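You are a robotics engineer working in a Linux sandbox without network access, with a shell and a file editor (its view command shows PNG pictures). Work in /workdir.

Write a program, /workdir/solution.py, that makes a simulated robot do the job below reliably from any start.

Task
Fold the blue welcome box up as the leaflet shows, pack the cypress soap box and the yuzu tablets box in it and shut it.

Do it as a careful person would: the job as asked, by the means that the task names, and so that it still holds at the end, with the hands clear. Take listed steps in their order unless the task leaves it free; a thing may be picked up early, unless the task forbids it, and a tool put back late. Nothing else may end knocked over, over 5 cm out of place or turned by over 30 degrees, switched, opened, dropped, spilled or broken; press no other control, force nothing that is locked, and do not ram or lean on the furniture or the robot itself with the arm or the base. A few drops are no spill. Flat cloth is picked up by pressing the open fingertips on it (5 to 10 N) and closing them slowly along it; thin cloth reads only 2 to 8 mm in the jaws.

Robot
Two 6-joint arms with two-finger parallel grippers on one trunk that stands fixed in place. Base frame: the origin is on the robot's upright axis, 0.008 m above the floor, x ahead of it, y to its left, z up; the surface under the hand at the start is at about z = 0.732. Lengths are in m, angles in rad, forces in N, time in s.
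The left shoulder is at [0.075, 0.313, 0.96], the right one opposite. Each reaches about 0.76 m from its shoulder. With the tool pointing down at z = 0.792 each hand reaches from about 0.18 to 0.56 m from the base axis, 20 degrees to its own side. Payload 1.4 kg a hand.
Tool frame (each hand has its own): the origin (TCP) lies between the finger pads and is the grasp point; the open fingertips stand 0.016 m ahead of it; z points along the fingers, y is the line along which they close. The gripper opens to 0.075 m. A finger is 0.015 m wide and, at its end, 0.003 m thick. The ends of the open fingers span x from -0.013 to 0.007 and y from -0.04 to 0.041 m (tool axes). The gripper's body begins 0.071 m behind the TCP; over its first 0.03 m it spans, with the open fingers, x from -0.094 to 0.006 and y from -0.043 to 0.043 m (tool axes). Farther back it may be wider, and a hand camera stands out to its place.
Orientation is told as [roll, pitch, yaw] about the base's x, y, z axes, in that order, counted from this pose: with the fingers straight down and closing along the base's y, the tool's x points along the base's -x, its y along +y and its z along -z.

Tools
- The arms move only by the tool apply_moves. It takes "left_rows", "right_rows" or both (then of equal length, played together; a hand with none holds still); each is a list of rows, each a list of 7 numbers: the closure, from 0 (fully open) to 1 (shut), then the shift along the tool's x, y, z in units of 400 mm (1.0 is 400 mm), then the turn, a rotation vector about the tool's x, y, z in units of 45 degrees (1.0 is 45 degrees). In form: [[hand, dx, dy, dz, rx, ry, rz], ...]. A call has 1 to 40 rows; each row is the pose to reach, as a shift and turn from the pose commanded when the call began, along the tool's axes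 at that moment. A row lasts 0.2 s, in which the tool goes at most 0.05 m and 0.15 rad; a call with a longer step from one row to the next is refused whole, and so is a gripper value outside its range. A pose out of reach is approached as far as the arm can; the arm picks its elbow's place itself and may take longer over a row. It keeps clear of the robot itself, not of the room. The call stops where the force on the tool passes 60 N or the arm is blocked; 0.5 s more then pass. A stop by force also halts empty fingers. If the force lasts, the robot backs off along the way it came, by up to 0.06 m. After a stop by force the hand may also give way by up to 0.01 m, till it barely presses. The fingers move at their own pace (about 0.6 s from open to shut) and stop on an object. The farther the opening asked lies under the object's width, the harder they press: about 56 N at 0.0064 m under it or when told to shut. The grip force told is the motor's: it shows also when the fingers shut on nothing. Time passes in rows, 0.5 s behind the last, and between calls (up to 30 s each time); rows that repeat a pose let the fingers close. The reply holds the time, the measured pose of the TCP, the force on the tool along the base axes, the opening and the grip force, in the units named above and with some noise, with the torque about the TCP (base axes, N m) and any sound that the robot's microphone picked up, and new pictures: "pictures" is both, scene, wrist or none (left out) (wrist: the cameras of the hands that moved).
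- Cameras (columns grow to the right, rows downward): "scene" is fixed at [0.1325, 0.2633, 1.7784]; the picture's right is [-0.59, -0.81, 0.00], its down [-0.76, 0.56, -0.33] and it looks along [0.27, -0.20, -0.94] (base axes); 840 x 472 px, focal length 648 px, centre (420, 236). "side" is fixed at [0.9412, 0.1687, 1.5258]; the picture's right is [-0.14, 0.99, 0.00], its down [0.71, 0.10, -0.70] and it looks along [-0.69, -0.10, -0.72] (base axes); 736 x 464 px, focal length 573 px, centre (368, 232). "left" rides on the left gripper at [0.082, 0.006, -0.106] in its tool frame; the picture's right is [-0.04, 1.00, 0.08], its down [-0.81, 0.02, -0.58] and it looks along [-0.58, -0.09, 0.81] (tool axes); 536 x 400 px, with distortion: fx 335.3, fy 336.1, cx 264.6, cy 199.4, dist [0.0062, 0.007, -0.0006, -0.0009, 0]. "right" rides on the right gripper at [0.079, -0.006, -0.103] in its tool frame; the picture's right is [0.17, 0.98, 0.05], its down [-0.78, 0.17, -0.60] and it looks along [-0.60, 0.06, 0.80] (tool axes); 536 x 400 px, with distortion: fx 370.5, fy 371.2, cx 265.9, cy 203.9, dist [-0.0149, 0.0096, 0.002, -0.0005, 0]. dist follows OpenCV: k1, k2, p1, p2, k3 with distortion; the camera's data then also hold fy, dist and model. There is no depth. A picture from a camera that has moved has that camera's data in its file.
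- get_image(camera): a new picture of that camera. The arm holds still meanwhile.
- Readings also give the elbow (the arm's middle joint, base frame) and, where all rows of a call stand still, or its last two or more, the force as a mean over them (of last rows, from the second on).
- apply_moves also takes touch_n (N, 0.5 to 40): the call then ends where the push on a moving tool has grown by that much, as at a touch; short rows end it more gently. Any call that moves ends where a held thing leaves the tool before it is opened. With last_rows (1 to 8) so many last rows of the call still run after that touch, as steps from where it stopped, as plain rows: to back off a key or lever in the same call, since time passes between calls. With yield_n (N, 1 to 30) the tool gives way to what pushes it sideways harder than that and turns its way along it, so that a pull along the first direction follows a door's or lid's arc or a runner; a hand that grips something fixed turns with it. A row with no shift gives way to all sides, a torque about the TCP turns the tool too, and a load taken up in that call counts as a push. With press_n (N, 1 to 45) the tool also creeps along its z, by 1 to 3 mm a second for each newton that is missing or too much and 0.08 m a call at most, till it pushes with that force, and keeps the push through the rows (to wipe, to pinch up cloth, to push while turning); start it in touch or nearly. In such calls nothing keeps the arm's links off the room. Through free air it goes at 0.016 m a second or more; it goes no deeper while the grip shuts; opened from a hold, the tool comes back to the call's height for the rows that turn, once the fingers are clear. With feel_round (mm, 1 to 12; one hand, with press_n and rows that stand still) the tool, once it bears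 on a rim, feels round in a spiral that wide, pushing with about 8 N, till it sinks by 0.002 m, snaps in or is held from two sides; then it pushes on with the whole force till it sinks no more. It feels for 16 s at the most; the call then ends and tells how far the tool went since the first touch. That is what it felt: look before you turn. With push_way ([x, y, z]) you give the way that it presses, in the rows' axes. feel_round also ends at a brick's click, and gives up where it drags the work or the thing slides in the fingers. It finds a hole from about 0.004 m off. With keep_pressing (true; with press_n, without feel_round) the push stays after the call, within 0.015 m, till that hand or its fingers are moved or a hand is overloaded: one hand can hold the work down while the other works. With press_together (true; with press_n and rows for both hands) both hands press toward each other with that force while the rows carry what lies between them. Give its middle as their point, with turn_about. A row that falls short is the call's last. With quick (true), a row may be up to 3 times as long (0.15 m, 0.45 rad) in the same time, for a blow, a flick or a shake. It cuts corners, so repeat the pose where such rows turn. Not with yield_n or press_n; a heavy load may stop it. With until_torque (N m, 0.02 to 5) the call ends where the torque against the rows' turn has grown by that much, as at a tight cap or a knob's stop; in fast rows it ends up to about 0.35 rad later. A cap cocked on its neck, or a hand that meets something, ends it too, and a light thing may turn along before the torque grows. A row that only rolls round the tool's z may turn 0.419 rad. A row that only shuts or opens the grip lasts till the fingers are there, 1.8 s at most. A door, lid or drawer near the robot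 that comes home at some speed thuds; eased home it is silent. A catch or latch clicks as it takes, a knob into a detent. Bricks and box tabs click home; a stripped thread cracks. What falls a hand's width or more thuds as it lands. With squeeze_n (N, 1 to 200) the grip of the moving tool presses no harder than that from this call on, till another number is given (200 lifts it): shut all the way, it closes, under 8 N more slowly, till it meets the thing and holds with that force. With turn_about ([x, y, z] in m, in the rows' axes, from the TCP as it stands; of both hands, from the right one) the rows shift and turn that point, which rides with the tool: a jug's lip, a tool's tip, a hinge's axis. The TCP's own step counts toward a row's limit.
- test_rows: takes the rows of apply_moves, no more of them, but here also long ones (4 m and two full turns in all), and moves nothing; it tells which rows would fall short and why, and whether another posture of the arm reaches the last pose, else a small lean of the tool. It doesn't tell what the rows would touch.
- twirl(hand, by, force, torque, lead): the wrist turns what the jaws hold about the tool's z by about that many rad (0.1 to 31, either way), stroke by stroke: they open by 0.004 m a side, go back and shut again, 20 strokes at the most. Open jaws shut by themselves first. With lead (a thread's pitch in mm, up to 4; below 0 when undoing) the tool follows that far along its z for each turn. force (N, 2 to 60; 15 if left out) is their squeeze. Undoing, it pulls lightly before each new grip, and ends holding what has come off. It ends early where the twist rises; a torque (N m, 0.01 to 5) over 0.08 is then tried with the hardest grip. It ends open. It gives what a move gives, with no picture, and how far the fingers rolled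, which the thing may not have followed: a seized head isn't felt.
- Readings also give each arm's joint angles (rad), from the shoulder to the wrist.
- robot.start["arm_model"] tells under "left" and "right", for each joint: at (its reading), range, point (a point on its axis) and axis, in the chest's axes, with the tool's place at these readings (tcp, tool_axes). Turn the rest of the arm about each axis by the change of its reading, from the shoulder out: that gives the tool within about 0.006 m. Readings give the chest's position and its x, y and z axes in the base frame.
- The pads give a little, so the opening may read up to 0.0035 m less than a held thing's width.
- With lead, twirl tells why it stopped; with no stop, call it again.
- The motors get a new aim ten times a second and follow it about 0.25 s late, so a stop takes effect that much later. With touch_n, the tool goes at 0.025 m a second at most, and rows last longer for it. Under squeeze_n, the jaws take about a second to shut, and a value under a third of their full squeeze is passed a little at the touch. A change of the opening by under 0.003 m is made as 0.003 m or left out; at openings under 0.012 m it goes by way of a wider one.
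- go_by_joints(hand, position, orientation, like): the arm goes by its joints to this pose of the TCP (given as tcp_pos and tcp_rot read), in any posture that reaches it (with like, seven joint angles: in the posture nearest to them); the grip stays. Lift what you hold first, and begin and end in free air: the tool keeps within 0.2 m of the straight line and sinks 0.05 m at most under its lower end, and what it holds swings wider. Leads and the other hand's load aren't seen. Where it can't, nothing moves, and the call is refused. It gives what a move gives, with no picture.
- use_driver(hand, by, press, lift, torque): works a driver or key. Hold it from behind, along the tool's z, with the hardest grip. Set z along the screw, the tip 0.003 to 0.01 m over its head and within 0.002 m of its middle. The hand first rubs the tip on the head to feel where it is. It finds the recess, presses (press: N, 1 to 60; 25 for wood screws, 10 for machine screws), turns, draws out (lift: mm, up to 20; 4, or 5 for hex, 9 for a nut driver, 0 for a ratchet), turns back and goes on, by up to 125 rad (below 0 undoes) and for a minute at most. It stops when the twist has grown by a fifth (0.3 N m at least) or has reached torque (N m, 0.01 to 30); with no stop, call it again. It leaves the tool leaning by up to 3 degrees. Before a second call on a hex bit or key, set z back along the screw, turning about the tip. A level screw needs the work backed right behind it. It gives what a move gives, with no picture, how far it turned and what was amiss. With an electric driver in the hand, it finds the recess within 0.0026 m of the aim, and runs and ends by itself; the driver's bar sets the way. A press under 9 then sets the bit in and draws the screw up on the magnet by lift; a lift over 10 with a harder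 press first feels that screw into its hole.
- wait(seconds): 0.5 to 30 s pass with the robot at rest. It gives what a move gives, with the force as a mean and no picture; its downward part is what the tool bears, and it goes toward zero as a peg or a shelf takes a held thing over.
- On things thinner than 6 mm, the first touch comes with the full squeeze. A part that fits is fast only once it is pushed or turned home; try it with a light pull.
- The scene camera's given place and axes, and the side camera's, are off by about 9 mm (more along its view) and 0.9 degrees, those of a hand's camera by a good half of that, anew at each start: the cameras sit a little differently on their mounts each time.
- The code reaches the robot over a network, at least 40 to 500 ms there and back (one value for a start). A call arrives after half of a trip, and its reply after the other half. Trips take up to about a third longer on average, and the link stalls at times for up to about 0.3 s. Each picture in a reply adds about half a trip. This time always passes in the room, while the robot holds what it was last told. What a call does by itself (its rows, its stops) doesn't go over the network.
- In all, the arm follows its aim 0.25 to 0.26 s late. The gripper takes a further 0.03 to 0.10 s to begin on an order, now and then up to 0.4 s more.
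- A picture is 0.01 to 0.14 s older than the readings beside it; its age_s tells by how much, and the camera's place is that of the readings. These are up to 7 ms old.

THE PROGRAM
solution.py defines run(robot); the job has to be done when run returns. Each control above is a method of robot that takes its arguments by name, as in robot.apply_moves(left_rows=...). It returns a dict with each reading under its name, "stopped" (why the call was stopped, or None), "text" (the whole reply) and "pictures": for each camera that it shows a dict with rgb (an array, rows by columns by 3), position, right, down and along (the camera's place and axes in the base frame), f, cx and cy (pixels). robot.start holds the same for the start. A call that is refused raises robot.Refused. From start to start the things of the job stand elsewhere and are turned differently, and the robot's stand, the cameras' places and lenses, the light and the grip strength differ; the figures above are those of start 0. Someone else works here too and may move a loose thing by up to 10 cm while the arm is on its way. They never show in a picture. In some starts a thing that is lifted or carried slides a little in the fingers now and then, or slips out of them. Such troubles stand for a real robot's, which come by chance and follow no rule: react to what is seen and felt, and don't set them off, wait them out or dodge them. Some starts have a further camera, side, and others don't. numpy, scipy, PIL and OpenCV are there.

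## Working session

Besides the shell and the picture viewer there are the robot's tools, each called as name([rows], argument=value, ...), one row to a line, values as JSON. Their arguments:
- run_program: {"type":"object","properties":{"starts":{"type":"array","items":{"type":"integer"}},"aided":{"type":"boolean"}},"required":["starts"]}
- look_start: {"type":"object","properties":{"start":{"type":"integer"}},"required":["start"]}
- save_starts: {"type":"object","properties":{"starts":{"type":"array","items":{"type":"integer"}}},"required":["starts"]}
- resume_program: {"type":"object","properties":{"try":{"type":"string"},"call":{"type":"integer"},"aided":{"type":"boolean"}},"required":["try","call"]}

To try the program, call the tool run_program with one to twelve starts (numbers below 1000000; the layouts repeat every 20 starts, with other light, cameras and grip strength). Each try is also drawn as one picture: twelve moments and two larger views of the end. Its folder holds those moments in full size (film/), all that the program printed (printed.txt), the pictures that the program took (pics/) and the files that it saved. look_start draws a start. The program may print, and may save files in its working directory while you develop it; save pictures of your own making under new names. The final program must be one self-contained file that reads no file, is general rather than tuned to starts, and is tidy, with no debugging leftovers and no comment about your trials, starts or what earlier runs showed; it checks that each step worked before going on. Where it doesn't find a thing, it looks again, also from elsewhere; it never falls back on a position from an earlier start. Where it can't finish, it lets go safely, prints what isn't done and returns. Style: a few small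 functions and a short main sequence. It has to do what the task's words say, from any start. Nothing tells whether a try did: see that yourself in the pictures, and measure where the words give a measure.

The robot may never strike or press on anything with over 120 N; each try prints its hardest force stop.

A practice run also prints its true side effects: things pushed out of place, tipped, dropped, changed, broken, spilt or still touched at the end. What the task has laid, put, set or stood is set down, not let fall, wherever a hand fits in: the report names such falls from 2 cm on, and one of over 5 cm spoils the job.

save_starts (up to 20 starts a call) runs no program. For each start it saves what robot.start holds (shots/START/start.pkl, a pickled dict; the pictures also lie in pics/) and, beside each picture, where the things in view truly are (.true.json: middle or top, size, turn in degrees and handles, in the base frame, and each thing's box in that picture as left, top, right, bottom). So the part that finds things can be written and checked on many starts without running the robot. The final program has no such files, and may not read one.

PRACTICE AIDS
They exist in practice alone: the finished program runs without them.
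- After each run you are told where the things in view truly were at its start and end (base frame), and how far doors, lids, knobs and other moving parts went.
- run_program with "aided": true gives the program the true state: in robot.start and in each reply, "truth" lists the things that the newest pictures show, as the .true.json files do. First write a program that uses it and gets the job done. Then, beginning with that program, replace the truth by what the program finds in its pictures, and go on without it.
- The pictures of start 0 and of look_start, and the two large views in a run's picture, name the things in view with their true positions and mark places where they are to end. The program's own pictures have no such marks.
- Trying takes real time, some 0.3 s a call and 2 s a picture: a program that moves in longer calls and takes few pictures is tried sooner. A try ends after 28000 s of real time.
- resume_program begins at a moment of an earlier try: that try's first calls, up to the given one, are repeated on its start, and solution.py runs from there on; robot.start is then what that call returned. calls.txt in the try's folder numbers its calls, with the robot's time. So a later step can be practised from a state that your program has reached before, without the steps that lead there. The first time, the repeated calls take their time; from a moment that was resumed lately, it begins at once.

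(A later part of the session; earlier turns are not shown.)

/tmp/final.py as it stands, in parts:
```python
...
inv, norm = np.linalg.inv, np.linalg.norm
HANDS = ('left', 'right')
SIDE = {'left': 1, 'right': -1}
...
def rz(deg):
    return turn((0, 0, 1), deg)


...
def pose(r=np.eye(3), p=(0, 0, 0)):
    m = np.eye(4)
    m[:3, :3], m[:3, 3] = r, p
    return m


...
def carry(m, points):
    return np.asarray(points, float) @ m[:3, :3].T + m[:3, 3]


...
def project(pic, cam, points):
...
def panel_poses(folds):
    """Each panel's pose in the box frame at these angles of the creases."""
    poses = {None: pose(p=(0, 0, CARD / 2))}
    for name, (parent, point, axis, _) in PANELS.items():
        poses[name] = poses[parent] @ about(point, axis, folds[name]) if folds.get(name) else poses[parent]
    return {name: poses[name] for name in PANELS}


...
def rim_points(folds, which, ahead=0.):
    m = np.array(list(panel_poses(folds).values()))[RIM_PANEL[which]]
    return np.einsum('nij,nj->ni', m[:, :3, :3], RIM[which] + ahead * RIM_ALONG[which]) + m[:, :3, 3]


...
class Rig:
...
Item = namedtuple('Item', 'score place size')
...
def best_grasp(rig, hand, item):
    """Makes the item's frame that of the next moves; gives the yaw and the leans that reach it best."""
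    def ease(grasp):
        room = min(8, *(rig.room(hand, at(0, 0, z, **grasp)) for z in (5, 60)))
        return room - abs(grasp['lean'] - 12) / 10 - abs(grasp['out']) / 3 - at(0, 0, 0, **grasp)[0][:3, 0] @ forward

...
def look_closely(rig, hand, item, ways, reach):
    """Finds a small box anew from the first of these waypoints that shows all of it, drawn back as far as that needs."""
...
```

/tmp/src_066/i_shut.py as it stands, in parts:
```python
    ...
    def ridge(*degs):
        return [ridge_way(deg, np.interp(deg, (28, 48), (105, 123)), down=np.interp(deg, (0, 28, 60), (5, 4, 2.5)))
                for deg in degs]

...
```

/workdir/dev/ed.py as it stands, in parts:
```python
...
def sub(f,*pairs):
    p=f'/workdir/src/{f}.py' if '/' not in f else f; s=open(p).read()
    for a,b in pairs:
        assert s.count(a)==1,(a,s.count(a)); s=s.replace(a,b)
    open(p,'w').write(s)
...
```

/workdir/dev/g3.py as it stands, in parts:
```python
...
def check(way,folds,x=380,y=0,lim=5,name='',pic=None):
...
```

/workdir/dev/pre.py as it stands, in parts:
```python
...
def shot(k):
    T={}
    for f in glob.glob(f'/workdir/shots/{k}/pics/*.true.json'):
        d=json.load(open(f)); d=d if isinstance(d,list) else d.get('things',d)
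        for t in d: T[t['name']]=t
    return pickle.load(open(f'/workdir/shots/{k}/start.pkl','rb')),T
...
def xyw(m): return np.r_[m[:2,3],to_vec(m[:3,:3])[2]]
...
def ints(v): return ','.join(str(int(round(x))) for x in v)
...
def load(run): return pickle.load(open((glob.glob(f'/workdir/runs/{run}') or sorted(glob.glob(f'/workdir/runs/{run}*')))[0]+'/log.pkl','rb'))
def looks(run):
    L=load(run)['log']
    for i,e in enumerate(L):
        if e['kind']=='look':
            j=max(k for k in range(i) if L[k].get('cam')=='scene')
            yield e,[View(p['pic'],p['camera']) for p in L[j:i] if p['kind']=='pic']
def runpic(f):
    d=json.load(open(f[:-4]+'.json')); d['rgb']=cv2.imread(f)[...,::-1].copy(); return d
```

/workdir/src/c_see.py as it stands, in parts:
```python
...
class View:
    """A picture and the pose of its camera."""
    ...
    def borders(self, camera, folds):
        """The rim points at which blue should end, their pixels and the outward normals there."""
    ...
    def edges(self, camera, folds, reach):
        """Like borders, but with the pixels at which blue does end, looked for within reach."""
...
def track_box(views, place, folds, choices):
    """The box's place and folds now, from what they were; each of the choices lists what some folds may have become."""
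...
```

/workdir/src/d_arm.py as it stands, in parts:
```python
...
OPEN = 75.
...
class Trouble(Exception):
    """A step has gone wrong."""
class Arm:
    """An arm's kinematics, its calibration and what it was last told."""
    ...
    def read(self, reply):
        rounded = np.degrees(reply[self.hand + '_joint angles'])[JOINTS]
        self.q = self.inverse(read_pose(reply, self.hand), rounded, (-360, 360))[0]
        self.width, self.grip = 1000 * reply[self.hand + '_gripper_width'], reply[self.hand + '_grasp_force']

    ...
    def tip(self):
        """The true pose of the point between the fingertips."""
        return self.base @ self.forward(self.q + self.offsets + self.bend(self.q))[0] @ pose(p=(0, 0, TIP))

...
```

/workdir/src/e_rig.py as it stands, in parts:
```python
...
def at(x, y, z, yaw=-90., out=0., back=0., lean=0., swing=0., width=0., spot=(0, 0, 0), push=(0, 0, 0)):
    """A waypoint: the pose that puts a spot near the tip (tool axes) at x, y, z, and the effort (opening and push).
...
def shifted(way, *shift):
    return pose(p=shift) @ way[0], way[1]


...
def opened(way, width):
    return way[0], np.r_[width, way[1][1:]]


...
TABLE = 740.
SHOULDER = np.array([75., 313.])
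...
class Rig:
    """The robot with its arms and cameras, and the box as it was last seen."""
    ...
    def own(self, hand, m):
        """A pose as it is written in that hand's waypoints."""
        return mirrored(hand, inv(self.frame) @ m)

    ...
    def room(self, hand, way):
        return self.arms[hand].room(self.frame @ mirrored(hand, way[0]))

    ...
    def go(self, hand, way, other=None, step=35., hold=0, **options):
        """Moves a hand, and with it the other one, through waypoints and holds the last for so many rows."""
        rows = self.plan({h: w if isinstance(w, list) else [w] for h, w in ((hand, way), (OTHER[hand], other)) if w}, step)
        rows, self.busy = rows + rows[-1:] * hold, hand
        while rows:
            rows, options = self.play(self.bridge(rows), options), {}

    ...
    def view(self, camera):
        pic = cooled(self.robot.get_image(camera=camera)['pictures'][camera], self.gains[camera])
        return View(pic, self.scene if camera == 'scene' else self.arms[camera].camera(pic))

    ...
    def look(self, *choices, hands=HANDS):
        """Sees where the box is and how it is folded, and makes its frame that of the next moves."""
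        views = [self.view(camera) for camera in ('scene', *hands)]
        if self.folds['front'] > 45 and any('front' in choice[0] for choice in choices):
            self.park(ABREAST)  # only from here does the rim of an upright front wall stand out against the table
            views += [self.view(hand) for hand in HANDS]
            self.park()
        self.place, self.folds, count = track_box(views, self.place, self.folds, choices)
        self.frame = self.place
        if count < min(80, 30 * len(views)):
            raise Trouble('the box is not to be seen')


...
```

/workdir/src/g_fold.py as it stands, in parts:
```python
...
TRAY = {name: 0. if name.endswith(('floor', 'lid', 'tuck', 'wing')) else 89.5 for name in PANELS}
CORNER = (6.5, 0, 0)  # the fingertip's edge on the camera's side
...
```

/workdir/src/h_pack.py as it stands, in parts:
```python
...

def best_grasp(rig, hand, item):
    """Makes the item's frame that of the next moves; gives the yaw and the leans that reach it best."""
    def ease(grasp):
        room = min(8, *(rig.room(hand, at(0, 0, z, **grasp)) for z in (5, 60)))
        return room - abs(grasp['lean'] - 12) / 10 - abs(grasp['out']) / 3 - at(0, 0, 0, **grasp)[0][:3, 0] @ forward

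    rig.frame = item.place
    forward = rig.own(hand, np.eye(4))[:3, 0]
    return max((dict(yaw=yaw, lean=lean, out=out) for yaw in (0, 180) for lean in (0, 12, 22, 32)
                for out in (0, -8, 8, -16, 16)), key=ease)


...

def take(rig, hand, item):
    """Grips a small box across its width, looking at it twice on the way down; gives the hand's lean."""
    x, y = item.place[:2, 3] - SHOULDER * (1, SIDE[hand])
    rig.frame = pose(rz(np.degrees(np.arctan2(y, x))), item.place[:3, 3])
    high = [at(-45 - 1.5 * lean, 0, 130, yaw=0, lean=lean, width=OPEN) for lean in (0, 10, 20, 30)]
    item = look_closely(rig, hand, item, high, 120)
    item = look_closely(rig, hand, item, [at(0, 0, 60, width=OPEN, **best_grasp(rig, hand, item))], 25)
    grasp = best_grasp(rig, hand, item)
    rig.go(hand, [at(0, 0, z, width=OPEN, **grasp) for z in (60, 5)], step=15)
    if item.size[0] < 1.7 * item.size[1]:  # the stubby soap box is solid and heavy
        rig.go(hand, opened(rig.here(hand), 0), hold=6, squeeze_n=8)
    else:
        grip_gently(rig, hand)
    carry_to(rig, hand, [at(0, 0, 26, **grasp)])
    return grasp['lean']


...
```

View /workdir/v/m.png

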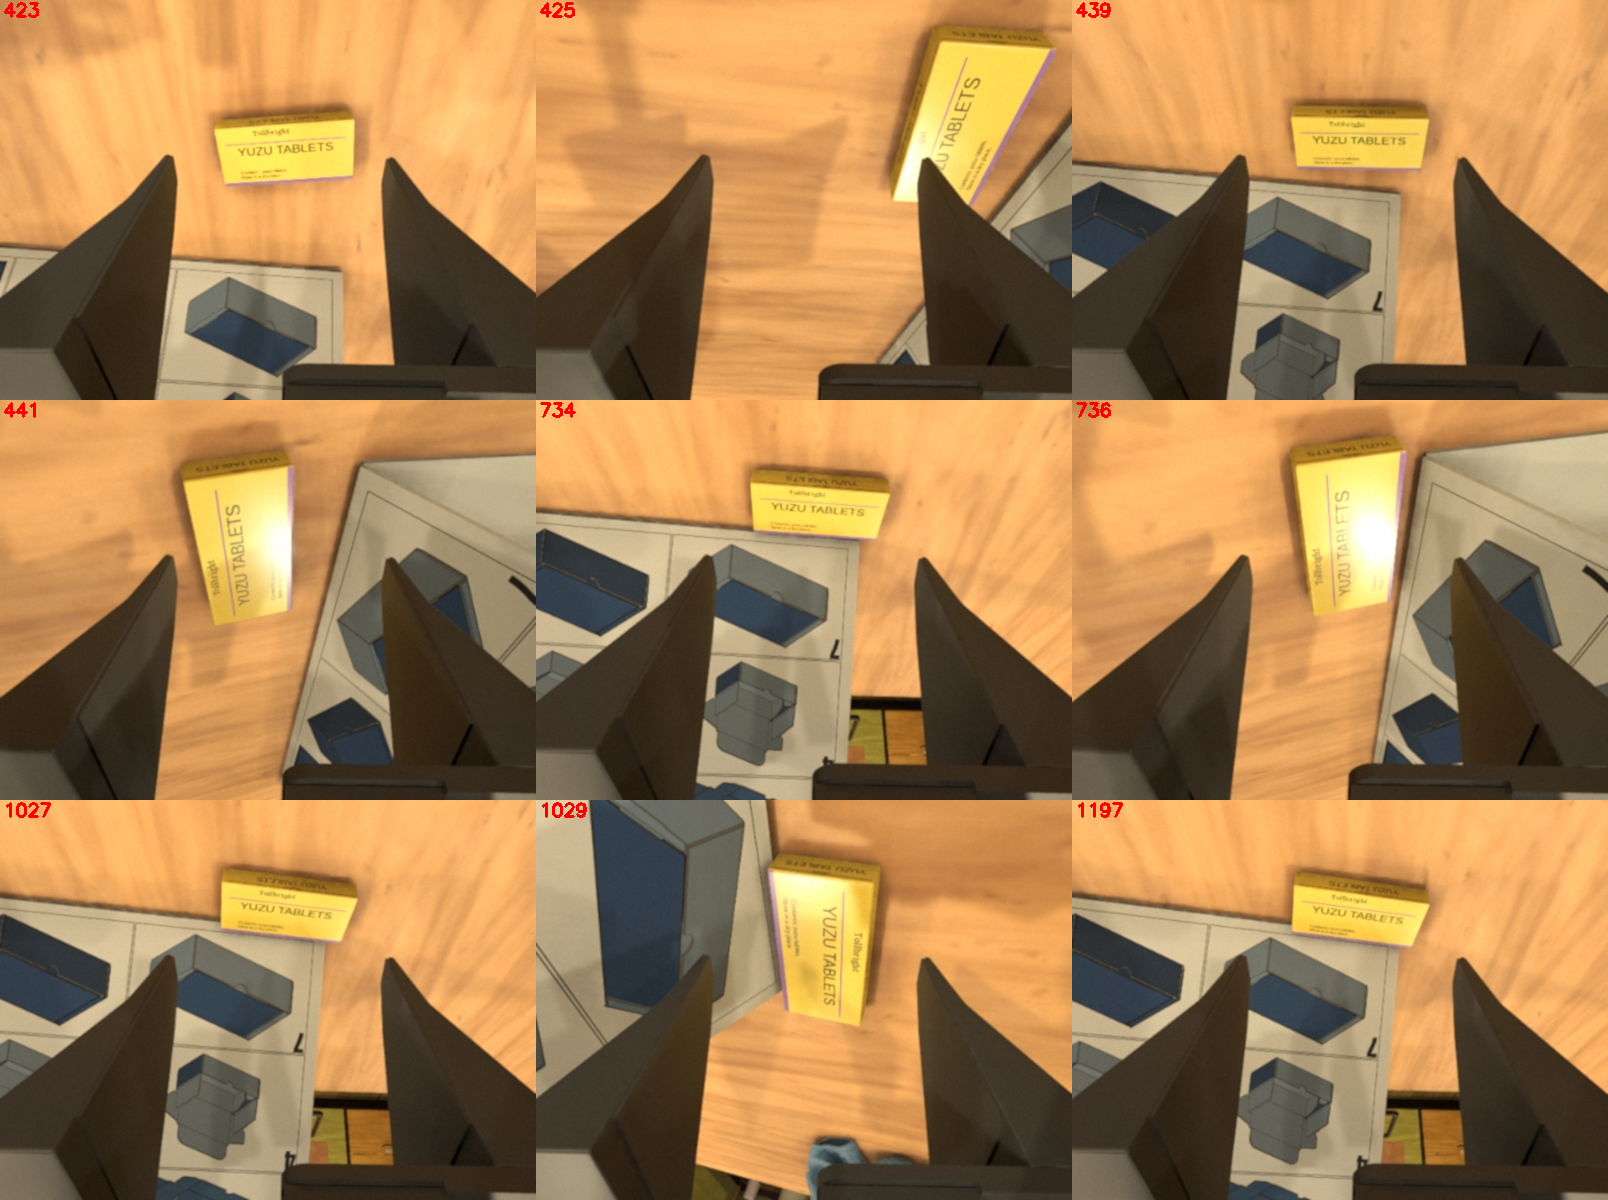

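```bash
cd /workdir && cat dev/mock.py dev/g3.py | head -70; for d in runs/{098,105,111,114,118,120}_*; do [ -f $d/trace.txt ] && echo -n "${d##*start} " && awk '/close_lid right/{f=1} f&&/hold\+4|hold_side/{sub(/.*\| l/,""); printf "%s;", $2} END{print ""}' $d/trace.txt; done | paste - - - | column -t | cut -c1-200
```

```text
# exec: mock(run, n) gives an offline rig from a saved state
import glob, pickle, sys
exec(''.join(open(f).read() for f in sorted(glob.glob('/workdir/src/*.py'))))
np.set_printoptions(precision=1, suppress=True, linewidth=200)
class MockRig(Rig):
    def play(s,rows,options):
        f=sys._getframe(2)
        for row in rows:
            for h,r in row.items():
                a=s.arms[h]; a.told=r; a.q=a.command(r.tip,np.zeros(3),r.q)[0]; a.width=max(9,r.effort[0]); s.rec.append((f'{f.f_code.co_name}+{f.f_lineno-f.f_code.co_firstlineno}',h,r))
        return []
    def look(s,*a,**k): s.frame=s.place
def mock(run,n):
    s=pickle.loads(pickle.load(open(glob.glob(f'/workdir/runs/{run}*')[0]+'/states.pkl','rb'))[n])
    rig=MockRig.__new__(MockRig); vars(rig).update(s['rig']); rig.arms={}; rig.rec=[]
    for h,v in s['arms'].items(): rig.arms[h]=Arm.__new__(Arm); vars(rig.arms[h]).update(v,told=Row(*v['told']))
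    return rig
exec(open('/workdir/dev/pre.py').read())
from scipy.spatial import ConvexHull
def boxp(x,y,z): return np.array([(a,b,c) for a in x for b in y for c in z],float)
def cyl(a,b,r):
    a,b=np.array(a,float),np.array(b,float); d=(b-a)/norm(b-a); u=np.cross(d,[.3,.5,.81]); u/=norm(u); v=np.cross(d,u)
    return np.array([e+r*(u*np.cos(t)+v*np.sin(t)) for e in(a,b) for t in np.arange(10)*np.pi/5])
def hand_parts(w):
    P=[]
    for s in(1,-1):
        sec=[(0,-5,1.7),(26,-31,6),(45,-50,14.5),(54,-62,18.5),(66,-90,23.7),(82,-90,23.7)]
        for a,b in zip(sec,sec[1:]): P.append(np.vstack([boxp((x,6.5),(s*w/2,s*(w/2+t)),(-h,)) for h,x,t in(a,b)]))
    return P+[boxp((-94,6),(-41,41),(-84,-104)),cyl((-44,0,-104),(-44,0,-215),29),boxp((-20,90),(-4,4),(-131,-139)),boxp((75,105),(-18,18),(-118,-150))]
def arm_parts(arm,q,w):
    arm.q=q; tip=arm.tip(); _,p,ax=arm.forward(q+arm.offsets+arm.bend(q)); p=carry(arm.base,p); a=arm.base[:3,:3]@ax[4]; c=carry(tip,(-44,0,-186)); a=a*np.sign(a@(p[4]-c))
    return [carry(tip,x) for x in hand_parts(w)]+[cyl(c+30*a,c+92*a,31),cyl(c,p[3],28),cyl(p[3],p[2],28)]
def box_parts(B,folds):
    M=panel_poses(folds)
    return {k:carry(B@M[k],np.vstack([v[3]+[0,0,1.5],v[3]-[0,0,1.5]])) for k,v in PANELS.items()}
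def draw(parts,az,el,size=(400,330),sc=.95,ctr=(10,0,85),text=''):
    R=(rz(az)@ry(el)); d,r,u=R[:,0],-R[:,1],R[:,2]; W,H=size
    im=np.full((H,W,3),235,np.uint8); zb=np.full((H,W),1e9)
    for pts,col in parts:
        q=np.stack([(pts-ctr)@r*sc+W/2,H/2-(pts-ctr)@u*sc,(pts-ctr)@d],1); h=ConvexHull(q)
        for tri,eq in zip(h.simplices,h.equations):
            if eq[2]>-1e-3: continue
            t=q[tri,:2]; x0,y0=np.maximum(t.min(0).astype(int),0); x1,y1=np.minimum(t.max(0).astype(int)+2,(W,H))
            if x1<=x0 or y1<=y0: continue
            m=np.zeros((y1-y0,x1-x0),np.uint8); cv2.fillConvexPoly(m,np.round((t-(x0,y0))*16).astype(np.int32),1,shift=4)
            X,Y=np.meshgrid(np.arange(x0,x1),np.arange(y0,y1)); z=np.clip(-(eq[0]*X+eq[1]*Y+eq[3])/eq[2],q[tri,2].min(),q[tri,2].max()); m=(m>0)&(z<zb[y0:y1,x0:x1])
            zb[y0:y1,x0:x1][m]=z[m]; im[y0:y1,x0:x1][m]=np.array(col)*(.62+.38*(eq[:3]@[-.4,-.6,-.69]))
    e=np.abs(cv2.Laplacian(np.minimum(zb,2000),cv2.CV_64F))>8; im[e]=im[e]*.55
    cv2.putText(im,text,(3,14),0,.45,(0,0,200),1); return im
def scene(arms,qs,ws,B,folds,F=np.eye(4)):
    P=[(carry(inv(F),x),(120,230,150) if h=='left' else (140,170,255)) for h in HANDS for x in arm_parts(arms[h],qs[h],ws[h])]
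    for k,x in box_parts(B,folds).items(): P.append((carry(inv(F),x),(255,210,120) if 'ear' in k or 'wing' in k or k=='tuck' else (255,150,90)))
    return P
VIEWS={'o':(35,30),'p':(-35,30),'f':(0,1),'s':(90,1),'t':(0,89),'l':(-90,1),'b':(150,30)}
A0=Arm(shot(9)[0],'left')
def cloud(x):
    h=ConvexHull(x); E={tuple(sorted((t[i],t[(i+1)%3]))) for t in h.simplices for i in range(3)}
    return np.vstack([np.linspace(x[a],x[b],int(norm(x[a]-x[b])/2)+2) for a,b in E]),h.equations
def dist(a,b):
    return min((p[0]@q[1][:,:3].T+q[1][:,3]).max(1).min() for p,q in((a,b),(b,a)))
PN=['tip']+['fing']*4+['tip']+['fing']*4+['plate','neck','brk','cam','j5','l4','fore']
def check(way,folds,x=380,y=0,lim=5,name='',pic=None):
    a=A0; a.base=pose(p=(-x,-y,-740)); m,e=way
    q,miss=a.command(m,np.zeros(3),np.array([0.,40,80,50,90,0])); H=arm_parts(a,q,e[0]); B=box_parts(np.eye(4),folds); C=[cloud(h) for h in H]; o=[]
    for k,b in B.items():
        cb=cloud(b); d=[dist(c,cb) if norm(h.mean(0)-b.mean(0))<230 else 99 for h,c in zip(H,C)]
        if min(d)<lim: o.append(f'{short(k)}/{PN[np.argmin(d)]} {min(d):.0f}')
    z=[h[:,2].min() for h in H[10:]]; c=carry(m,(-44,0,-94))+(x,0,740); bd=np.hypot(c[0]-145,max(0,c[2]-880))
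    print(name,' '.join(o),f'| low {PN[10+np.argmin(z)]} {min(z):.0f}' if min(z)<25 else '',f'| beam {bd:.0f}' if bd<90 else '',f'| MISS {miss:.0f} q {ints(q)}' if miss>.5 else f'| q {ints(q)}' if np.minimum(q-a.range[:,0],a.range[:,1]-q).min()<6 else '')
    if pic is not None: pic.append([(h,(120,230,150)) for h in H]+[(b,(255,210,120) if 'ear' in k or 'wing' in k or k=='tuck' else (255,150,90)) for k,b in B.items()])bash: column: command not found
```

```bash
cd /workdir && cat > /tmp/r.py <<'E'
exec(open('/workdir/dev/pre.py').read())
class R: pass
r=R(); r.start=shot(0)[0]; rig=Rig(r)
print('reach: per item yaw relative to reach direction -> room/lean/out')
for reach in (200,250,300,400,450,480,500,520,540,560,580,600,620,640,660):
    o=[]
    for yaw in (0,30,60,90,120,150):
        it=Item(1,pose(rz(yaw),(75+reach,313,TABLE)),np.array((92,48)))
        g=best_grasp(rig,'left',it); o.append(f"{min(rig.room('left',at(0,0,z,**g)) for z in (5,60)):5.0f}/{g['lean']:2d}/{g['out']:3d}")
    rig.frame=pose(p=(75+reach,313,TABLE))
    print(reach,*o,'| rake lean',next((l for l in range(0,80,5) if min(rig.room('left',at(45,0,z,yaw=0,lean=l)) for z in (0,40))>0),None))
E
python3 /tmp/r.py
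```

```text
reach: per item yaw relative to reach direction -> room/lean/out
200   -13/ 0/  0     8/ 0/ -8    19/12/  0    27/12/  0    19/12/  0     7/ 0/ -8 | rake lean 0
250    11/12/  0    27/12/  0    38/12/  0    32/12/  0    38/12/  0    27/12/  0 | rake lean 0
300    49/12/  0    50/12/  0    51/12/  0    31/12/  0    51/12/  0    50/12/  0 | rake lean 0
400    50/12/  0    49/12/  0    44/12/  0    31/12/  0    43/12/  0    48/12/  0 | rake lean 0
450    42/12/  0    40/12/  0    35/12/  0    28/12/  0    35/12/  0    40/12/  0 | rake lean 10
480    35/12/  0    34/12/  0    28/12/  0    21/12/  0    27/12/  0    33/12/  0 | rake lean 15
500    22/12/  0    21/12/  0    18/12/  0    13/12/  0    18/12/  0    21/12/  0 | rake lean 20
520    39/22/  0    35/22/  0    21/22/  0    27/12/  8    19/22/  0    34/22/  0 | rake lean 25
540    27/22/  0    22/22/  0    22/32/  0    10/12/  8    18/32/  0    20/22/  0 | rake lean 30
560     9/22/  0    35/32/  0    14/22/  8    25/12/ 16    12/22/  8    33/32/  0 | rake lean 35
580    31/32/  0    21/32/  0    15/32/  8     6/12/ 16    11/32/  8    20/32/  0 | rake lean 35
600    15/32/  0    19/32/  8    24/32/ 16   -10/12/ 16    22/32/ 16    19/32/  8 | rake lean 40
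620    -5/32/  0    16/32/ 16     4/32/ 16   -21/12/ 16    -1/32/ 16    17/32/ 16 | rake lean 45
640   -17/32/  0    -5/32/ 16   -11/32/ 16   -33/12/ 16   -12/32/ 16    -5/32/ 16 | rake lean 50
660   -29/32/  0   -17/32/ 16   -23/32/ 16   -45/12/ 16   -24/32/ 16   -17/32/ 16 | rake lean 60
```

```bash
cd /workdir && for d in runs/{098,105,111,114,118,120}_*; do [ -f $d/trace.txt ] && echo -n "${d##*start} " && awk '/close_lid right/{f=1} f&&/hold\+4|hold_side/{sub(/.*\| l/,""); printf "%s;", $2} END{print ""}' $d/trace.txt; done | paste - - - - | cut -c1-200
cat > /tmp/g.py <<'E'
exec(open('/workdir/dev/pre.py').read())
for d in sorted(sum((glob.glob(f'/workdir/runs/{r}_*') for r in ('098','105','111','114','118','120')),[])):
    if not os.path.exists(d+'/log.pkl'): continue
    G=pickle.load(open(d+'/log.pkl','rb')); L=G['log']; A={}
    for h,v in G['arms'].items(): A[h]=Arm.__new__(Arm); vars(A[h]).update(v)
    o=[]
    for i,e in enumerate(L):
        if e['kind']=='move' and e['tag'].startswith('take+') and L[i-1]['kind']=='pic':
            h='left' if e['frame'][1,3]>0 else 'right'; A[h].q=e['qs'][h]; t=A[h].tip()
            reach=norm(e['frame'][:2,3]-SHOULDER*(1,SIDE[h]))
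            if reach>490: o.append(f"{h[0]} reach{reach:.0f} out{np.degrees(np.arcsin(abs(t[2,1]))):.0f} lean{np.degrees(np.arcsin(abs(t[2,0]))):.0f} z{t[2,3]-TABLE:.0f}")
    if o: print(d[-12:],o)
E
python3 /tmp/g.py
```

```text
48 e-1,2,-3;e-4,1,-6;	53 e0,0,-3;e-2,-1,-7;	55 e0,2,-1;e-4,2,-5;	59 e-4,-1,-2;e-7,-4,-5;
61 e-1,0,-3;e-3,-1,-7;	62 e0,2,-2;e-2,0,-6;	63 e0,2,-2;e-3,1,-7;	66 e-1,0,-3;e-3,0,-7;
70 e1,1,-2;e-2,-1,-6;	71 e0,3,-2;e-2,2,-7;	72 e-1,3,-4;e-3,3,-8;	78 e0,1,-3;e-2,0,-7;
104 e-1,3,-3;e-3,2,-8;	112 e-2,1,-3;e-4,2,-7;	113 e2,-1,-2;e0,-1,-7;	114 e0,0,-2;e-2,0,-7;
115 e0,2,-1;e-4,1,-5;	116 e1,2,-3;e-1,1,-7;	117 e1,3,-3;e-1,3,-7;	118 e-1,3,-2;e-4,2,-7;
119 e1,0,-2;e-3,0,-6;	124 e1,2,-2;e-2,1,-7;	137 e1,1,-3;e-2,1,-7;	154 e0,2,-2;e-2,1,-6;
111 e-1,2,-3;e-2,2,-8;	212 e1,3,-3;e-1,4,-7;	213 e0,4,-3;e-2,3,-7;	218 e-1,-1,-2;e-3,-1,-7;
224 e1,4,-3;e-2,3,-8;	231 e0,1,-2;e-2,0,-8;	300 e0,3,-3;e-2,4,-8;	301 e-5,4,-4;e-8,4,-9;
304 e-1,2,-2;e-2,1,-7;	326 	357 e-2,3,-3;e-4,4,-7;	362 
301 e-3,3,-3;e-4,2,-7;	303 e0,1,-2;e-3,0,-7;	305 e-2,1,-2;e-4,1,-6;	307 e0,1,-2;e-2,1,-6;
308 e1,1,-2;e-1,0,-6;	309 e-1,1,-3;e-2,1,-8;	310 	314 e1,2,-3;e-2,1,-7;
315 e1,2,-1;e-2,1,-5;	316 e1,0,-3;e-2,-1,-7;	326 e-1,0,-2;e-3,0,-6;	362 e-3,1,-3;e-5,0,-6;
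302 e-1,0,-3;e-3,0,-6;	303 e-2,0,-2;e-5,-1,-6;	306 e-1,2,-2;e-3,1,-6;	308 e0,1,-2;e-2,0,-6;
310 e1,2,-2;e-2,0,-7;	311 e2,1,-2;e0,1,-7;	312 e-1,2,-2;e-2,1,-6;	313 e-1,3,-3;e-3,2,-7;
317 e0,1,-3;e-2,1,-7;	318 e0,2,-2;e-3,0,-6;	319 e-1,1,-3;e-4,0,-6;	330 e3,2,-2;e0,1,-7;
400 e-6,10,-13;e-1,3,-2;e-6,0,-7;e-3,-1,-3;e-5,-1,-7;e-2,2,-2;e-4,0,-7;e-1,2,-2;e-3,-1,-7;e-1,3,-3;e-2,2,-8;	410 e2,0,-1;e0,-1,-5;		
```

```bash
cd /workdir; ls -la runs/120_start4*/ runs/118_start303 | cut -c24-; cat /tmp/g.py | head -3; time python3 /tmp/g.py
```

```text
ent      4096 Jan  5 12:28 .
ent     12288 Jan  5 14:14 ..
ent     13350 Jan  1  1970 calls.txt
ent      4096 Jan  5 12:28 film
ent   1390523 Jan  1  1970 film.png
ent 127610037 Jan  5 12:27 log.pkl
ent     12288 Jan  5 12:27 pics
ent        12 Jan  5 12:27 printed.txt
ent     83265 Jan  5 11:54 solution.py
ent    263180 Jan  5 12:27 states.pkl
ent     24537 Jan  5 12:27 trace.txt



ent      4096 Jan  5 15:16 .
ent     12288 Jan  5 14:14 ..
ent     28423 Jan  1  1970 calls.txt
ent      4096 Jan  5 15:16 film
ent   1486040 Jan  1  1970 film.png
ent 235062891 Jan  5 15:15 log.pkl
ent     20480 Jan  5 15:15 pics
ent        48 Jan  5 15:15 printed.txt
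ent     83265 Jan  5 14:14 solution.py
ent    626567 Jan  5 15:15 states.pkl
ent     57210 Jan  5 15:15 trace.txt



ent      4096 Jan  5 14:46 .
ent     12288 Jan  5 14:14 ..
ent     14900 Jan  1  1970 calls.txt
ent      4096 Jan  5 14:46 film
ent   1533866 Jan  1  1970 film.png
ent 136319788 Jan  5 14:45 log.pkl
ent     12288 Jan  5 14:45 pics
ent        12 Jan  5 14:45 printed.txt
ent     83265 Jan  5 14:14 solution.py
ent    279494 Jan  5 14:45 states.pkl
ent     26789 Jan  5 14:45 trace.txt
exec(open('/workdir/dev/pre.py').read())
for d in sorted(sum((glob.glob(f'/workdir/runs/{r}_*') for r in ('098','105','111','114','118','120')),[])):
    if not os.path.exists(d+'/log.pkl'): continue
real	0m4.915s
user	0m1.682s
sys	0m2.763s
```

```bash
cd /workdir && sed -i "s/if e\['kind'\]=='move' and e\['tag'\].startswith('take+') and L\[i-1\]\['kind'\]=='pic':/if e['kind']=='move' and e['n'] in {int(l.split()[1]) for l in open(d+'\/trace.txt') if ' take+' in l} and L[i-1]['kind']=='pic':/" /tmp/g.py && sed -i "s/and L\[i-1\]\['kind'\]=='pic':/:/; s/if e\['kind'\]=='move' and/if e['kind']=='move' and L[i-1]['kind']=='pic' and/" /tmp/g.py && python3 /tmp/g.py; grep -l "no longer where" runs/{094,098,105,111,114,118,120}_*/trace.txt | wc -l; ls -d runs/{094,098,105,111,114,118,120}_* | wc -l; grep -c "not in the jaws" runs/{094,098,105,111,114,118,120}_*/trace.txt | grep -v ":0"
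```

```text
/098_start55 ['r reach510 out0 lean12 z8']
/098_start61 ['l reach530 out0 lean22 z7']
/098_start62 ['r reach504 out0 lean12 z10']
/098_start70 ['r reach542 out8 lean22 z8', 'r reach536 out0 lean32 z8', 'l reach500 out0 lean12 z8']
/098_start78 ['r reach517 out0 lean33 z8']
105_start114 ['l reach527 out8 lean12 z9']
105_start115 ['r reach500 out0 lean12 z9']
105_start117 ['r reach498 out0 lean12 z8']
105_start118 ['r reach527 out0 lean32 z10']
105_start137 ['r reach498 out0 lean12 z9']
105_start154 ['l reach527 out8 lean12 z8']
111_start218 ['r reach524 out0 lean32 z7']
111_start301 ['l reach530 out1 lean21 z1']
111_start357 ['r reach498 out0 lean12 z8']
111_start362 ['r reach504 out0 lean12 z7']
114_start309 ['l reach497 out0 lean12 z9']
114_start310 ['r reach542 out8 lean22 z9']
114_start314 ['l reach539 out0 lean32 z9']
114_start315 ['r reach508 out0 lean12 z9']
114_start362 ['r reach504 out0 lean12 z7', 'r reach552 out0 lean22 z9']
118_start302 ['r reach514 out0 lean12 z10']
118_start310 ['r reach540 out8 lean22 z9', 'l reach499 out0 lean12 z9']
118_start318 ['r reach526 out0 lean32 z8']
118_start330 ['r reach542 out8 lean22 z9', 'l reach501 out0 lean12 z6']
120_start410 ['r reach548 out8 lean22 z7', 'r reach527 out0 lean22 z8']
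8
74
runs/094_start66/trace.txt:3
runs/098_start70/trace.txt:1
runs/105_start117/trace.txt:1
runs/105_start124/trace.txt:1
runs/114_start305/trace.txt:1
runs/114_start362/trace.txt:1
```

```bash
cd /workdir && cat > /tmp/f.py <<'E'
exec(open('/workdir/dev/pre.py').read())
from multiprocessing import Pool
def stats(views,place,folds):
    o=[]
    for v in views:
        cam=inv(place)@v.camera; w,uv,n=v.edges(cam,folds,2); m=((project(v.pic,cam,rim_points(folds,w))-uv)*n).sum(1) if len(w) else np.zeros(0)
        o.append((np.sum(np.abs(m)<.8),len(v.borders(cam,folds)[0])))
    return np.array(o)
def one(d):
    if not os.path.exists(d+'/log.pkl'): return ''
    R=[(stats(v,e['place'],e['folds']),e) for e,v in looks(d.split('/')[-1])]
    if not R: return ''
    r=[s[:,0].sum()/max(1,s[:,1].sum()) for s,e in R]; i=np.argmin(r)
    return f"{d[-3:]} last {r[-1]:.2f} lid{R[-1][1]['folds']['lid']:.0f} min {r[i]:.2f}@{R[i][1]['n']}({len(R[i][0])})"
with Pool(3) as p: O=[o for o in p.map(one,sorted(sum((glob.glob(f'/workdir/runs/{r}_*') for r in ('111','114','118','120')),[]))) if o]
for i in range(0,len(O),4): print(' | '.join(O[i:i+4]))
e,V=[x for x in looks('120_start400') if x[0]['n']==1041][0]
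V=[View(runpic(f'/workdir/runs/119_start400/pics/{n}.png'),v.camera) for n,v in zip(('1097_scene','1098_left','1099_right'),V)]
states = [{'lid': lid, 'tuck': tuck} for lid in range(-9, 94, 3) for tuck in (0, 40, 55, 70, min(105, 178 - lid))]
p,f,c=track_box(V,e['place'],e['folds'],[states]); print(xyw(p),f['lid'],c,stats(V,p,f).tolist())
E
time python3 /tmp/f.py
```

```text
111 last 0.55 lid92 min 0.33@603(2) | 212 last 0.62 lid91 min 0.41@466(2) | 213 last 0.62 lid91 min 0.35@752(2) | 218 last 0.68 lid91 min 0.20@402(1)
224 last 0.53 lid92 min 0.22@449(2) | 231 last 0.63 lid89 min 0.21@598(2) | 300 last 0.61 lid91 min 0.41@613(2) | 301 last 0.45 lid92 min 0.22@563(2)
304 last 0.46 lid91 min 0.33@460(2) | 357 last 0.63 lid92 min 0.35@499(2) | 362 last 0.69 lid1 min 0.66@122(3) | 301 last 0.44 lid92 min 0.21@549(2)
303 last 0.56 lid91 min 0.38@520(2) | 305 last 0.60 lid92 min 0.29@800(2) | 307 last 0.58 lid91 min 0.30@630(2) | 308 last 0.56 lid92 min 0.44@524(2)
309 last 0.56 lid93 min 0.31@453(2) | 310 last 0.05 lid3 min 0.05@450(3) | 314 last 0.56 lid92 min 0.26@521(2) | 315 last 0.47 lid92 min 0.22@628(2)
316 last 0.44 lid90 min 0.34@534(2) | 326 last 0.59 lid92 min 0.36@567(2) | 362 last 0.44 lid92 min 0.36@533(2) | 302 last 0.55 lid90 min 0.28@559(2)
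303 last 0.59 lid91 min 0.36@236(2) | 306 last 0.58 lid92 min 0.25@635(2) | 308 last 0.56 lid91 min 0.44@496(2) | 310 last 0.66 lid91 min 0.30@597(2)
311 last 0.60 lid91 min 0.36@604(2) | 312 last 0.61 lid91 min 0.37@491(2) | 313 last 0.62 lid91 min 0.34@742(2) | 317 last 0.58 lid91 min 0.37@470(2)
318 last 0.53 lid91 min 0.28@475(2) | 319 last 0.51 lid91 min 0.38@549(2) | 330 last 0.52 lid92 min 0.27@560(2) | 400 last 0.49 lid8 min 0.30@1028(2)
410 last 0.51 lid93 min 0.20@560(2)
[372.3 -14.    1.2] 84.18519249342657 66 [[28, 202], [13, 252], [21, 254]]
real	0m54.134s
user	1m26.997s
sys	0m2.321s
```

```bash
cd /workdir && cat > dev/ridge.py <<'E'
# ridge.py RUN.. : fingertips' distance from the ridge while the lid is lowered
exec(open('/workdir/dev/pre.py').read())
for r in sys.argv[1:]:
  for d in sorted(glob.glob(f'/workdir/runs/{r}*')):
    G=load(d.split('/')[-1]); a=Arm.__new__(Arm); vars(a).update(G['arms']['right']); print(d[-12:])
    N={int(l.split()[1]) for l in open(d+'/trace.txt') if 'lower_ridge' in l}; N|={n-1 for n in N}
    for e in G['log']:
        if e['kind']=='move' and e['n'] in N:
            a.q=e['qs']['right']; w=e['ws']['right']; f={**TRAY,**{k:e['tfolds'][k] for k in('back','lid','tuck')}}; M=panel_poses(f); t=inv(e['tbox'])@a.tip()
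            P=carry(t,[(6.5,s*w/2,0) for s in(1,-1)]); n=carry(inv(M['tuck']),P[0]); fa=carry(inv(M['lid']),P[1])
            print(e['n'],f"lid{f['lid']:.0f} tuck{f['tuck']:.0f} w{w:.0f} near {n[0]-209:.0f},{n[2]:.0f} far {209-fa[0]:.0f},{fa[2]:.0f} box",ints(xyw(inv(e['place'])@e['tbox'])),end=' | ' if e['n']%2 else '\n')
    print()
E
python3 dev/ridge.py 120_start400 120_start410 118_start303 118_start308
```

```text
120_start400
1057 lid10 tuck81 w49 near 22,0 far 9,-26 box 1,-1,2 | 1058 lid15 tuck90 w37 near 23,0 far 15,-11 box 1,-1,2
1059 lid26 tuck95 w37 near 23,0 far 24,-8 box 1,-1,2 | 1060 lid35 tuck94 w40 near 23,0 far 30,-5 box 1,-1,2
1061 lid38 tuck93 w38 near 24,1 far 29,-2 box 3,-1,3 | 1062 lid44 tuck96 w34 near 22,-0 far 26,-1 box 8,-3,6
1063 lid53 tuck89 w33 near 20,-0 far 24,-2 box 11,-3,8 | 1064 lid59 tuck87 w33 near 20,-1 far 23,-2 box 12,-3,8
1065 lid65 tuck82 w33 near 20,-0 far 21,-2 box 12,-3,8 | 1066 lid70 tuck80 w33 near 20,-2 far 19,-3 box 13,-3,9
1101 lid16 tuck88 w48 near 28,0 far 16,-18 box 2,-1,1 | 1102 lid26 tuck90 w37 near 29,-0 far 21,-2 box 6,-1,4
1103 lid32 tuck88 w37 near 27,-1 far 23,-1 box 6,-1,4 | 1104 lid41 tuck83 w38 near 23,-0 far 26,-1 box 6,-1,4
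1105 lid43 tuck83 w38 near 23,-0 far 27,-2 box 7,-1,4 | 1106 lid54 tuck77 w32 near 19,-1 far 21,-0 box 15,-1,9
1107 lid57 tuck73 w35 near 20,-1 far 20,-3 box 15,-1,9 | 1108 lid62 tuck73 w35 near 19,-1 far 20,-4 box 15,-1,9
1109 lid67 tuck72 w35 near 20,-2 far 19,-5 box 15,-1,9 | 1110 lid71 tuck72 w32 near 20,-2 far 16,-4 box 16,-1,9
1111 lid75 tuck71 w32 near 20,-2 far 15,-4 box 16,-1,9 | 1146 lid-9 tuck43 w50 near 25,43 far 2,-1 box 0,0,1
1147 lid-7 tuck43 w37 near 19,32 far 3,0 box 0,0,1 | 1148 lid-7 tuck43 w37 near 19,33 far 3,0 box 0,0,1
1149 lid-7 tuck43 w37 near 19,33 far 3,0 box 0,0,1 | 1150 lid-7 tuck43 w37 near 19,33 far 3,0 box 0,0,1
1151 lid-7 tuck43 w37 near 19,33 far 3,0 box 0,0,1 | 1152 lid-7 tuck43 w37 near 19,33 far 3,0 box 0,0,1
1153 lid-7 tuck43 w37 near 19,33 far 3,0 box 0,0,1 | 1154 lid-7 tuck43 w37 near 19,33 far 3,0 box 0,0,1
1155 lid-7 tuck43 w37 near 19,33 far 3,0 box 0,0,1 | 1156 lid-7 tuck43 w37 near 19,33 far 3,0 box 0,0,1
1157 lid-7 tuck43 w37 near 19,33 far 3,0 box 0,0,1 | 1158 lid-7 tuck43 w37 near 19,33 far 3,0 box 0,0,1
1159 lid-7 tuck43 w37 near 19,33 far 3,0 box 0,0,1 | 1160 lid-7 tuck43 w37 near 19,33 far 3,0 box 0,0,1
1161 lid-7 tuck43 w37 near 19,33 far 3,0 box 0,0,1 | 1162 lid-7 tuck43 w37 near 19,33 far 3,0 box 0,0,1
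1163 lid-7 tuck43 w37 near 19,33 far 3,0 box 0,0,1 | 1164 lid-7 tuck43 w37 near 19,33 far 3,0 box 0,0,1
1165 lid-7 tuck43 w37 near 19,33 far 3,0 box 0,0,1 | 1166 lid-7 tuck43 w37 near 19,33 far 3,0 box 0,0,1
1167 lid-7 tuck43 w37 near 19,33 far 3,0 box 0,0,1 | 1168 lid-7 tuck43 w37 near 19,33 far 3,0 box 0,0,1
1169 lid-7 tuck43 w37 near 19,33 far 3,0 box 0,0,1 | 1170 lid-7 tuck43 w37 near 19,33 far 3,0 box 0,0,1

120_start410
605 lid7 tuck84 w50 near 25,-0 far 4,-25 box 0,0,0 | 606 lid12 tuck95 w37 near 26,-0 far 13,-9 box 0,0,0
607 lid18 tuck103 w37 near 26,-0 far 21,-8 box 0,0,0 | 608 lid27 tuck102 w40 near 26,0 far 29,-8 box 0,0,0
609 lid33 tuck102 w40 near 25,1 far 32,-6 box 0,0,0 | 610 lid38 tuck105 w36 near 25,1 far 31,-4 box 0,0,0
611 lid37 tuck120 w33 near 29,1 far 31,-4 box 0,0,0 | 612 lid44 tuck119 w33 near 30,1 far 33,-3 box 0,0,0
613 lid46 tuck124 w34 near 34,-0 far 34,-2 box 0,0,0 | 614 lid51 tuck121 w37 near 37,0 far 36,-2 box 0,0,0
615 lid55 tuck121 w37 near 37,-0 far 35,-2 box 0,0,0 | 616 lid58 tuck120 w40 near 39,-0 far 36,-2 box 0,0,0
617 lid63 tuck119 w40 near 40,-1 far 36,-1 box 0,0,0 | 618 lid67 tuck119 w40 near 40,1 far 37,-1 box 0,0,0

118_start303
547 lid6 tuck86 w48 near 27,-0 far 4,-21 box -1,-1,0 | 548 lid10 tuck96 w37 near 27,0 far 14,-9 box -1,-1,0
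549 lid16 tuck103 w37 near 27,0 far 21,-8 box -1,-1,0 | 550 lid24 tuck103 w40 near 28,0 far 28,-7 box -1,-1,0
551 lid31 tuck104 w40 near 28,1 far 32,-5 box -1,-1,0 | 552 lid34 tuck110 w36 near 28,1 far 31,-3 box -1,-1,0
553 lid40 tuck111 w36 near 28,1 far 31,-4 box -1,-1,0 | 554 lid44 tuck116 w33 near 28,2 far 31,-3 box -1,-2,0
555 lid51 tuck116 w33 near 28,2 far 31,-3 box -1,-2,0 | 556 lid58 tuck116 w33 near 28,2 far 32,-3 box -1,-2,0
557 lid62 tuck116 w33 near 28,1 far 31,-3 box 0,-2,0 | 558 lid66 tuck116 w33 near 28,1 far 32,-3 box 0,-2,0

118_start308
541 lid7 tuck84 w50 near 23,-1 far 4,-27 box -1,0,0 | 542 lid12 tuck95 w37 near 23,-1 far 13,-12 box -1,0,0
543 lid19 tuck103 w37 near 24,-1 far 20,-10 box -1,0,0 | 544 lid28 tuck102 w40 near 24,-0 far 28,-9 box -1,0,0
545 lid35 tuck103 w38 near 23,0 far 31,-5 box -1,0,0 | 546 lid39 tuck106 w35 near 23,0 far 29,-5 box -1,0,1
547 lid43 tuck111 w31 near 23,0 far 28,-3 box 0,0,1 | 548 lid47 tuck117 w30 near 25,1 far 29,-3 box 0,0,1
549 lid54 tuck117 w30 near 24,1 far 29,-3 box 0,0,1 | 550 lid60 tuck117 w30 near 24,1 far 29,-3 box 0,0,1
551 lid59 tuck123 w31 near 29,-1 far 30,-2 box 2,0,2 | 552 lid63 tuck118 w35 near 31,-0 far 31,-3 box 2,0,2
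553 lid67 tuck117 w35 near 31,0 far 31,-3 box 2,0,2 | 
```

```bash
cd /workdir && cp -r src keep/src_119 && cat dev/ed.py && python3 - <<'E'
import sys; sys.path.insert(0,'dev')
from ed import *
sub('e_rig',("""        if count < min(80, 30 * len(views)):
""","""        expected = sum(len(view.borders(inv(self.place) @ view.camera, self.folds)[0]) for view in views)
        if count <= expected * (.25 if hands == HANDS else .1):  # a hand at work hides a part of the box
"""))
sub('h_pack',("""    def ease(grasp):
        room = min(8, *(rig.room(hand, at(0, 0, z, **grasp)) for z in (5, 60)))
        return room - abs""","""    def ease(grasp):
        room = min(8, grasp_room(rig, hand, grasp))
        return room - abs"""),
("""def best_grasp(rig, hand, item):""","""def facing(hand, item):
    \"\"\"The frame at a small box whose x points away from that hand's shoulder.\"\"\"
    x, y = item.place[:2, 3] - SHOULDER * (1, SIDE[hand])
    return pose(rz(np.degrees(np.arctan2(y, x))), item.place[:3, 3])


def grasp_room(rig, hand, grasp):
    return min(rig.room(hand, at(0, 0, z, **grasp)) for z in (5, 60))


def best_grasp(rig, hand, item):"""),
("""for lean in (0, 12, 22, 32)
                for out in (0, -8, 8, -16, 16)), key=ease)""","""for lean in (0, 12, 22, 32)
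                for out in (0, -8, 8)), key=ease)"""),
("""def take(rig, hand, item):""","""def draw_near(rig, hand, item):
    \"\"\"Rakes a small box toward the shoulder, with the fingertips behind it.\"\"\"
    rig.frame = facing(hand, item)
    behind = np.abs(rig.own(hand, item.place)[0, :2]) @ item.size / 2 + 20
    path = (-20, 60), (behind, 30), (behind, -2), (behind - 100, -2), (behind - 90, 15), (behind - 100, 70)
    rig.go(hand, [at(x, 0, z, yaw=0, lean=38, width=30, spot=CORNER) for x, z in path], step=10)


def take(rig, hand, item):"""),
("""    x, y = item.place[:2, 3] - SHOULDER * (1, SIDE[hand])
    rig.frame = pose(rz(np.degrees(np.arctan2(y, x))), item.place[:3, 3])
    high""","""    rig.frame = facing(hand, item)
    high"""),
("""    item = look_closely(rig, hand, item, [at(0, 0, 60, width=OPEN, **best_grasp(rig, hand, item))], 25)
""","""    grasp = best_grasp(rig, hand, item)
    if grasp_room(rig, hand, grasp) < 0 and norm(item.place[:2, 3]) > 500:
        draw_near(rig, hand, item)
        raise Trouble('a small box had to be drawn within reach')
    item = look_closely(rig, hand, item, [at(0, 0, 60, width=OPEN, **grasp)], 25)
"""))
E
cat > /tmp/c.py <<'E'
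exec(open('/workdir/dev/g3.py').read())
F={**TRAY,'left wing':90,'right wing':90}
for lid,tuck in((0,0),(0,55),(10,70),(19,70)):
    for z in (0,50,90): check(shifted(opened(at(-53,45,25,out=30,back=2),30),0,z*5/9,z),{**F,'lid':lid,'tuck':tuck},lim=15,name=f'{lid},{tuck},{z}')
E
python3 /tmp/c.py
```

```text
import re
def sub(f,*pairs):
    p=f'/workdir/src/{f}.py' if '/' not in f else f; s=open(p).read()
    for a,b in pairs:
        assert s.count(a)==1,(a,s.count(a)); s=s.replace(a,b)
    open(p,'w').write(s)
def fn(f,name,new):
    p=f'/workdir/src/{f}.py'; s=open(p).read()
    m=re.search(r'^( *)def '+name+r'\([^\n]*\n(?:\1 [^\n]*\n|\n(?=\1 ))*',s,re.M)
    open(p,'w').write(s[:m.start()]+new.lstrip('\n')+(s[m.end():] if new else s[m.end():].lstrip('\n')))
0,0,0 floor/tip 14 front/fing 11 lfe/fing 11 lo/fing 13 lt/fing 9 li/fing 9   
0,0,50 front/tip 13 lo/tip 14 lt/tip 11 li/tip 12   
0,0,90    
0,55,0 floor/tip 14 front/fing 11 tuck/j5 12 lfe/fing 11 lo/fing 13 lt/fing 9 li/fing 9   
0,55,50 front/tip 13 lo/tip 14 lt/tip 11 li/tip 12   
0,55,90    
10,70,0 floor/tip 14 front/fing 11 tuck/plate 2 lfe/fing 11 lw/plate 6 lo/fing 13 lt/fing 9 li/fing 9   
10,70,50 front/tip 13 tuck/fing 1 lw/fing 11 lo/tip 14 lt/tip 11 li/tip 12   
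10,70,90    
19,70,0 floor/tip 14 front/fing 11 tuck/plate -7 lfe/fing 11 lw/plate -3 lo/fing 13 lt/fing 9 li/fing 9   
19,70,50 front/tip 13 tuck/fing -6 lw/fing 6 lo/tip 14 lt/tip 11 li/tip 12   
19,70,90 tuck/fing 9 lw/tip 15   
```

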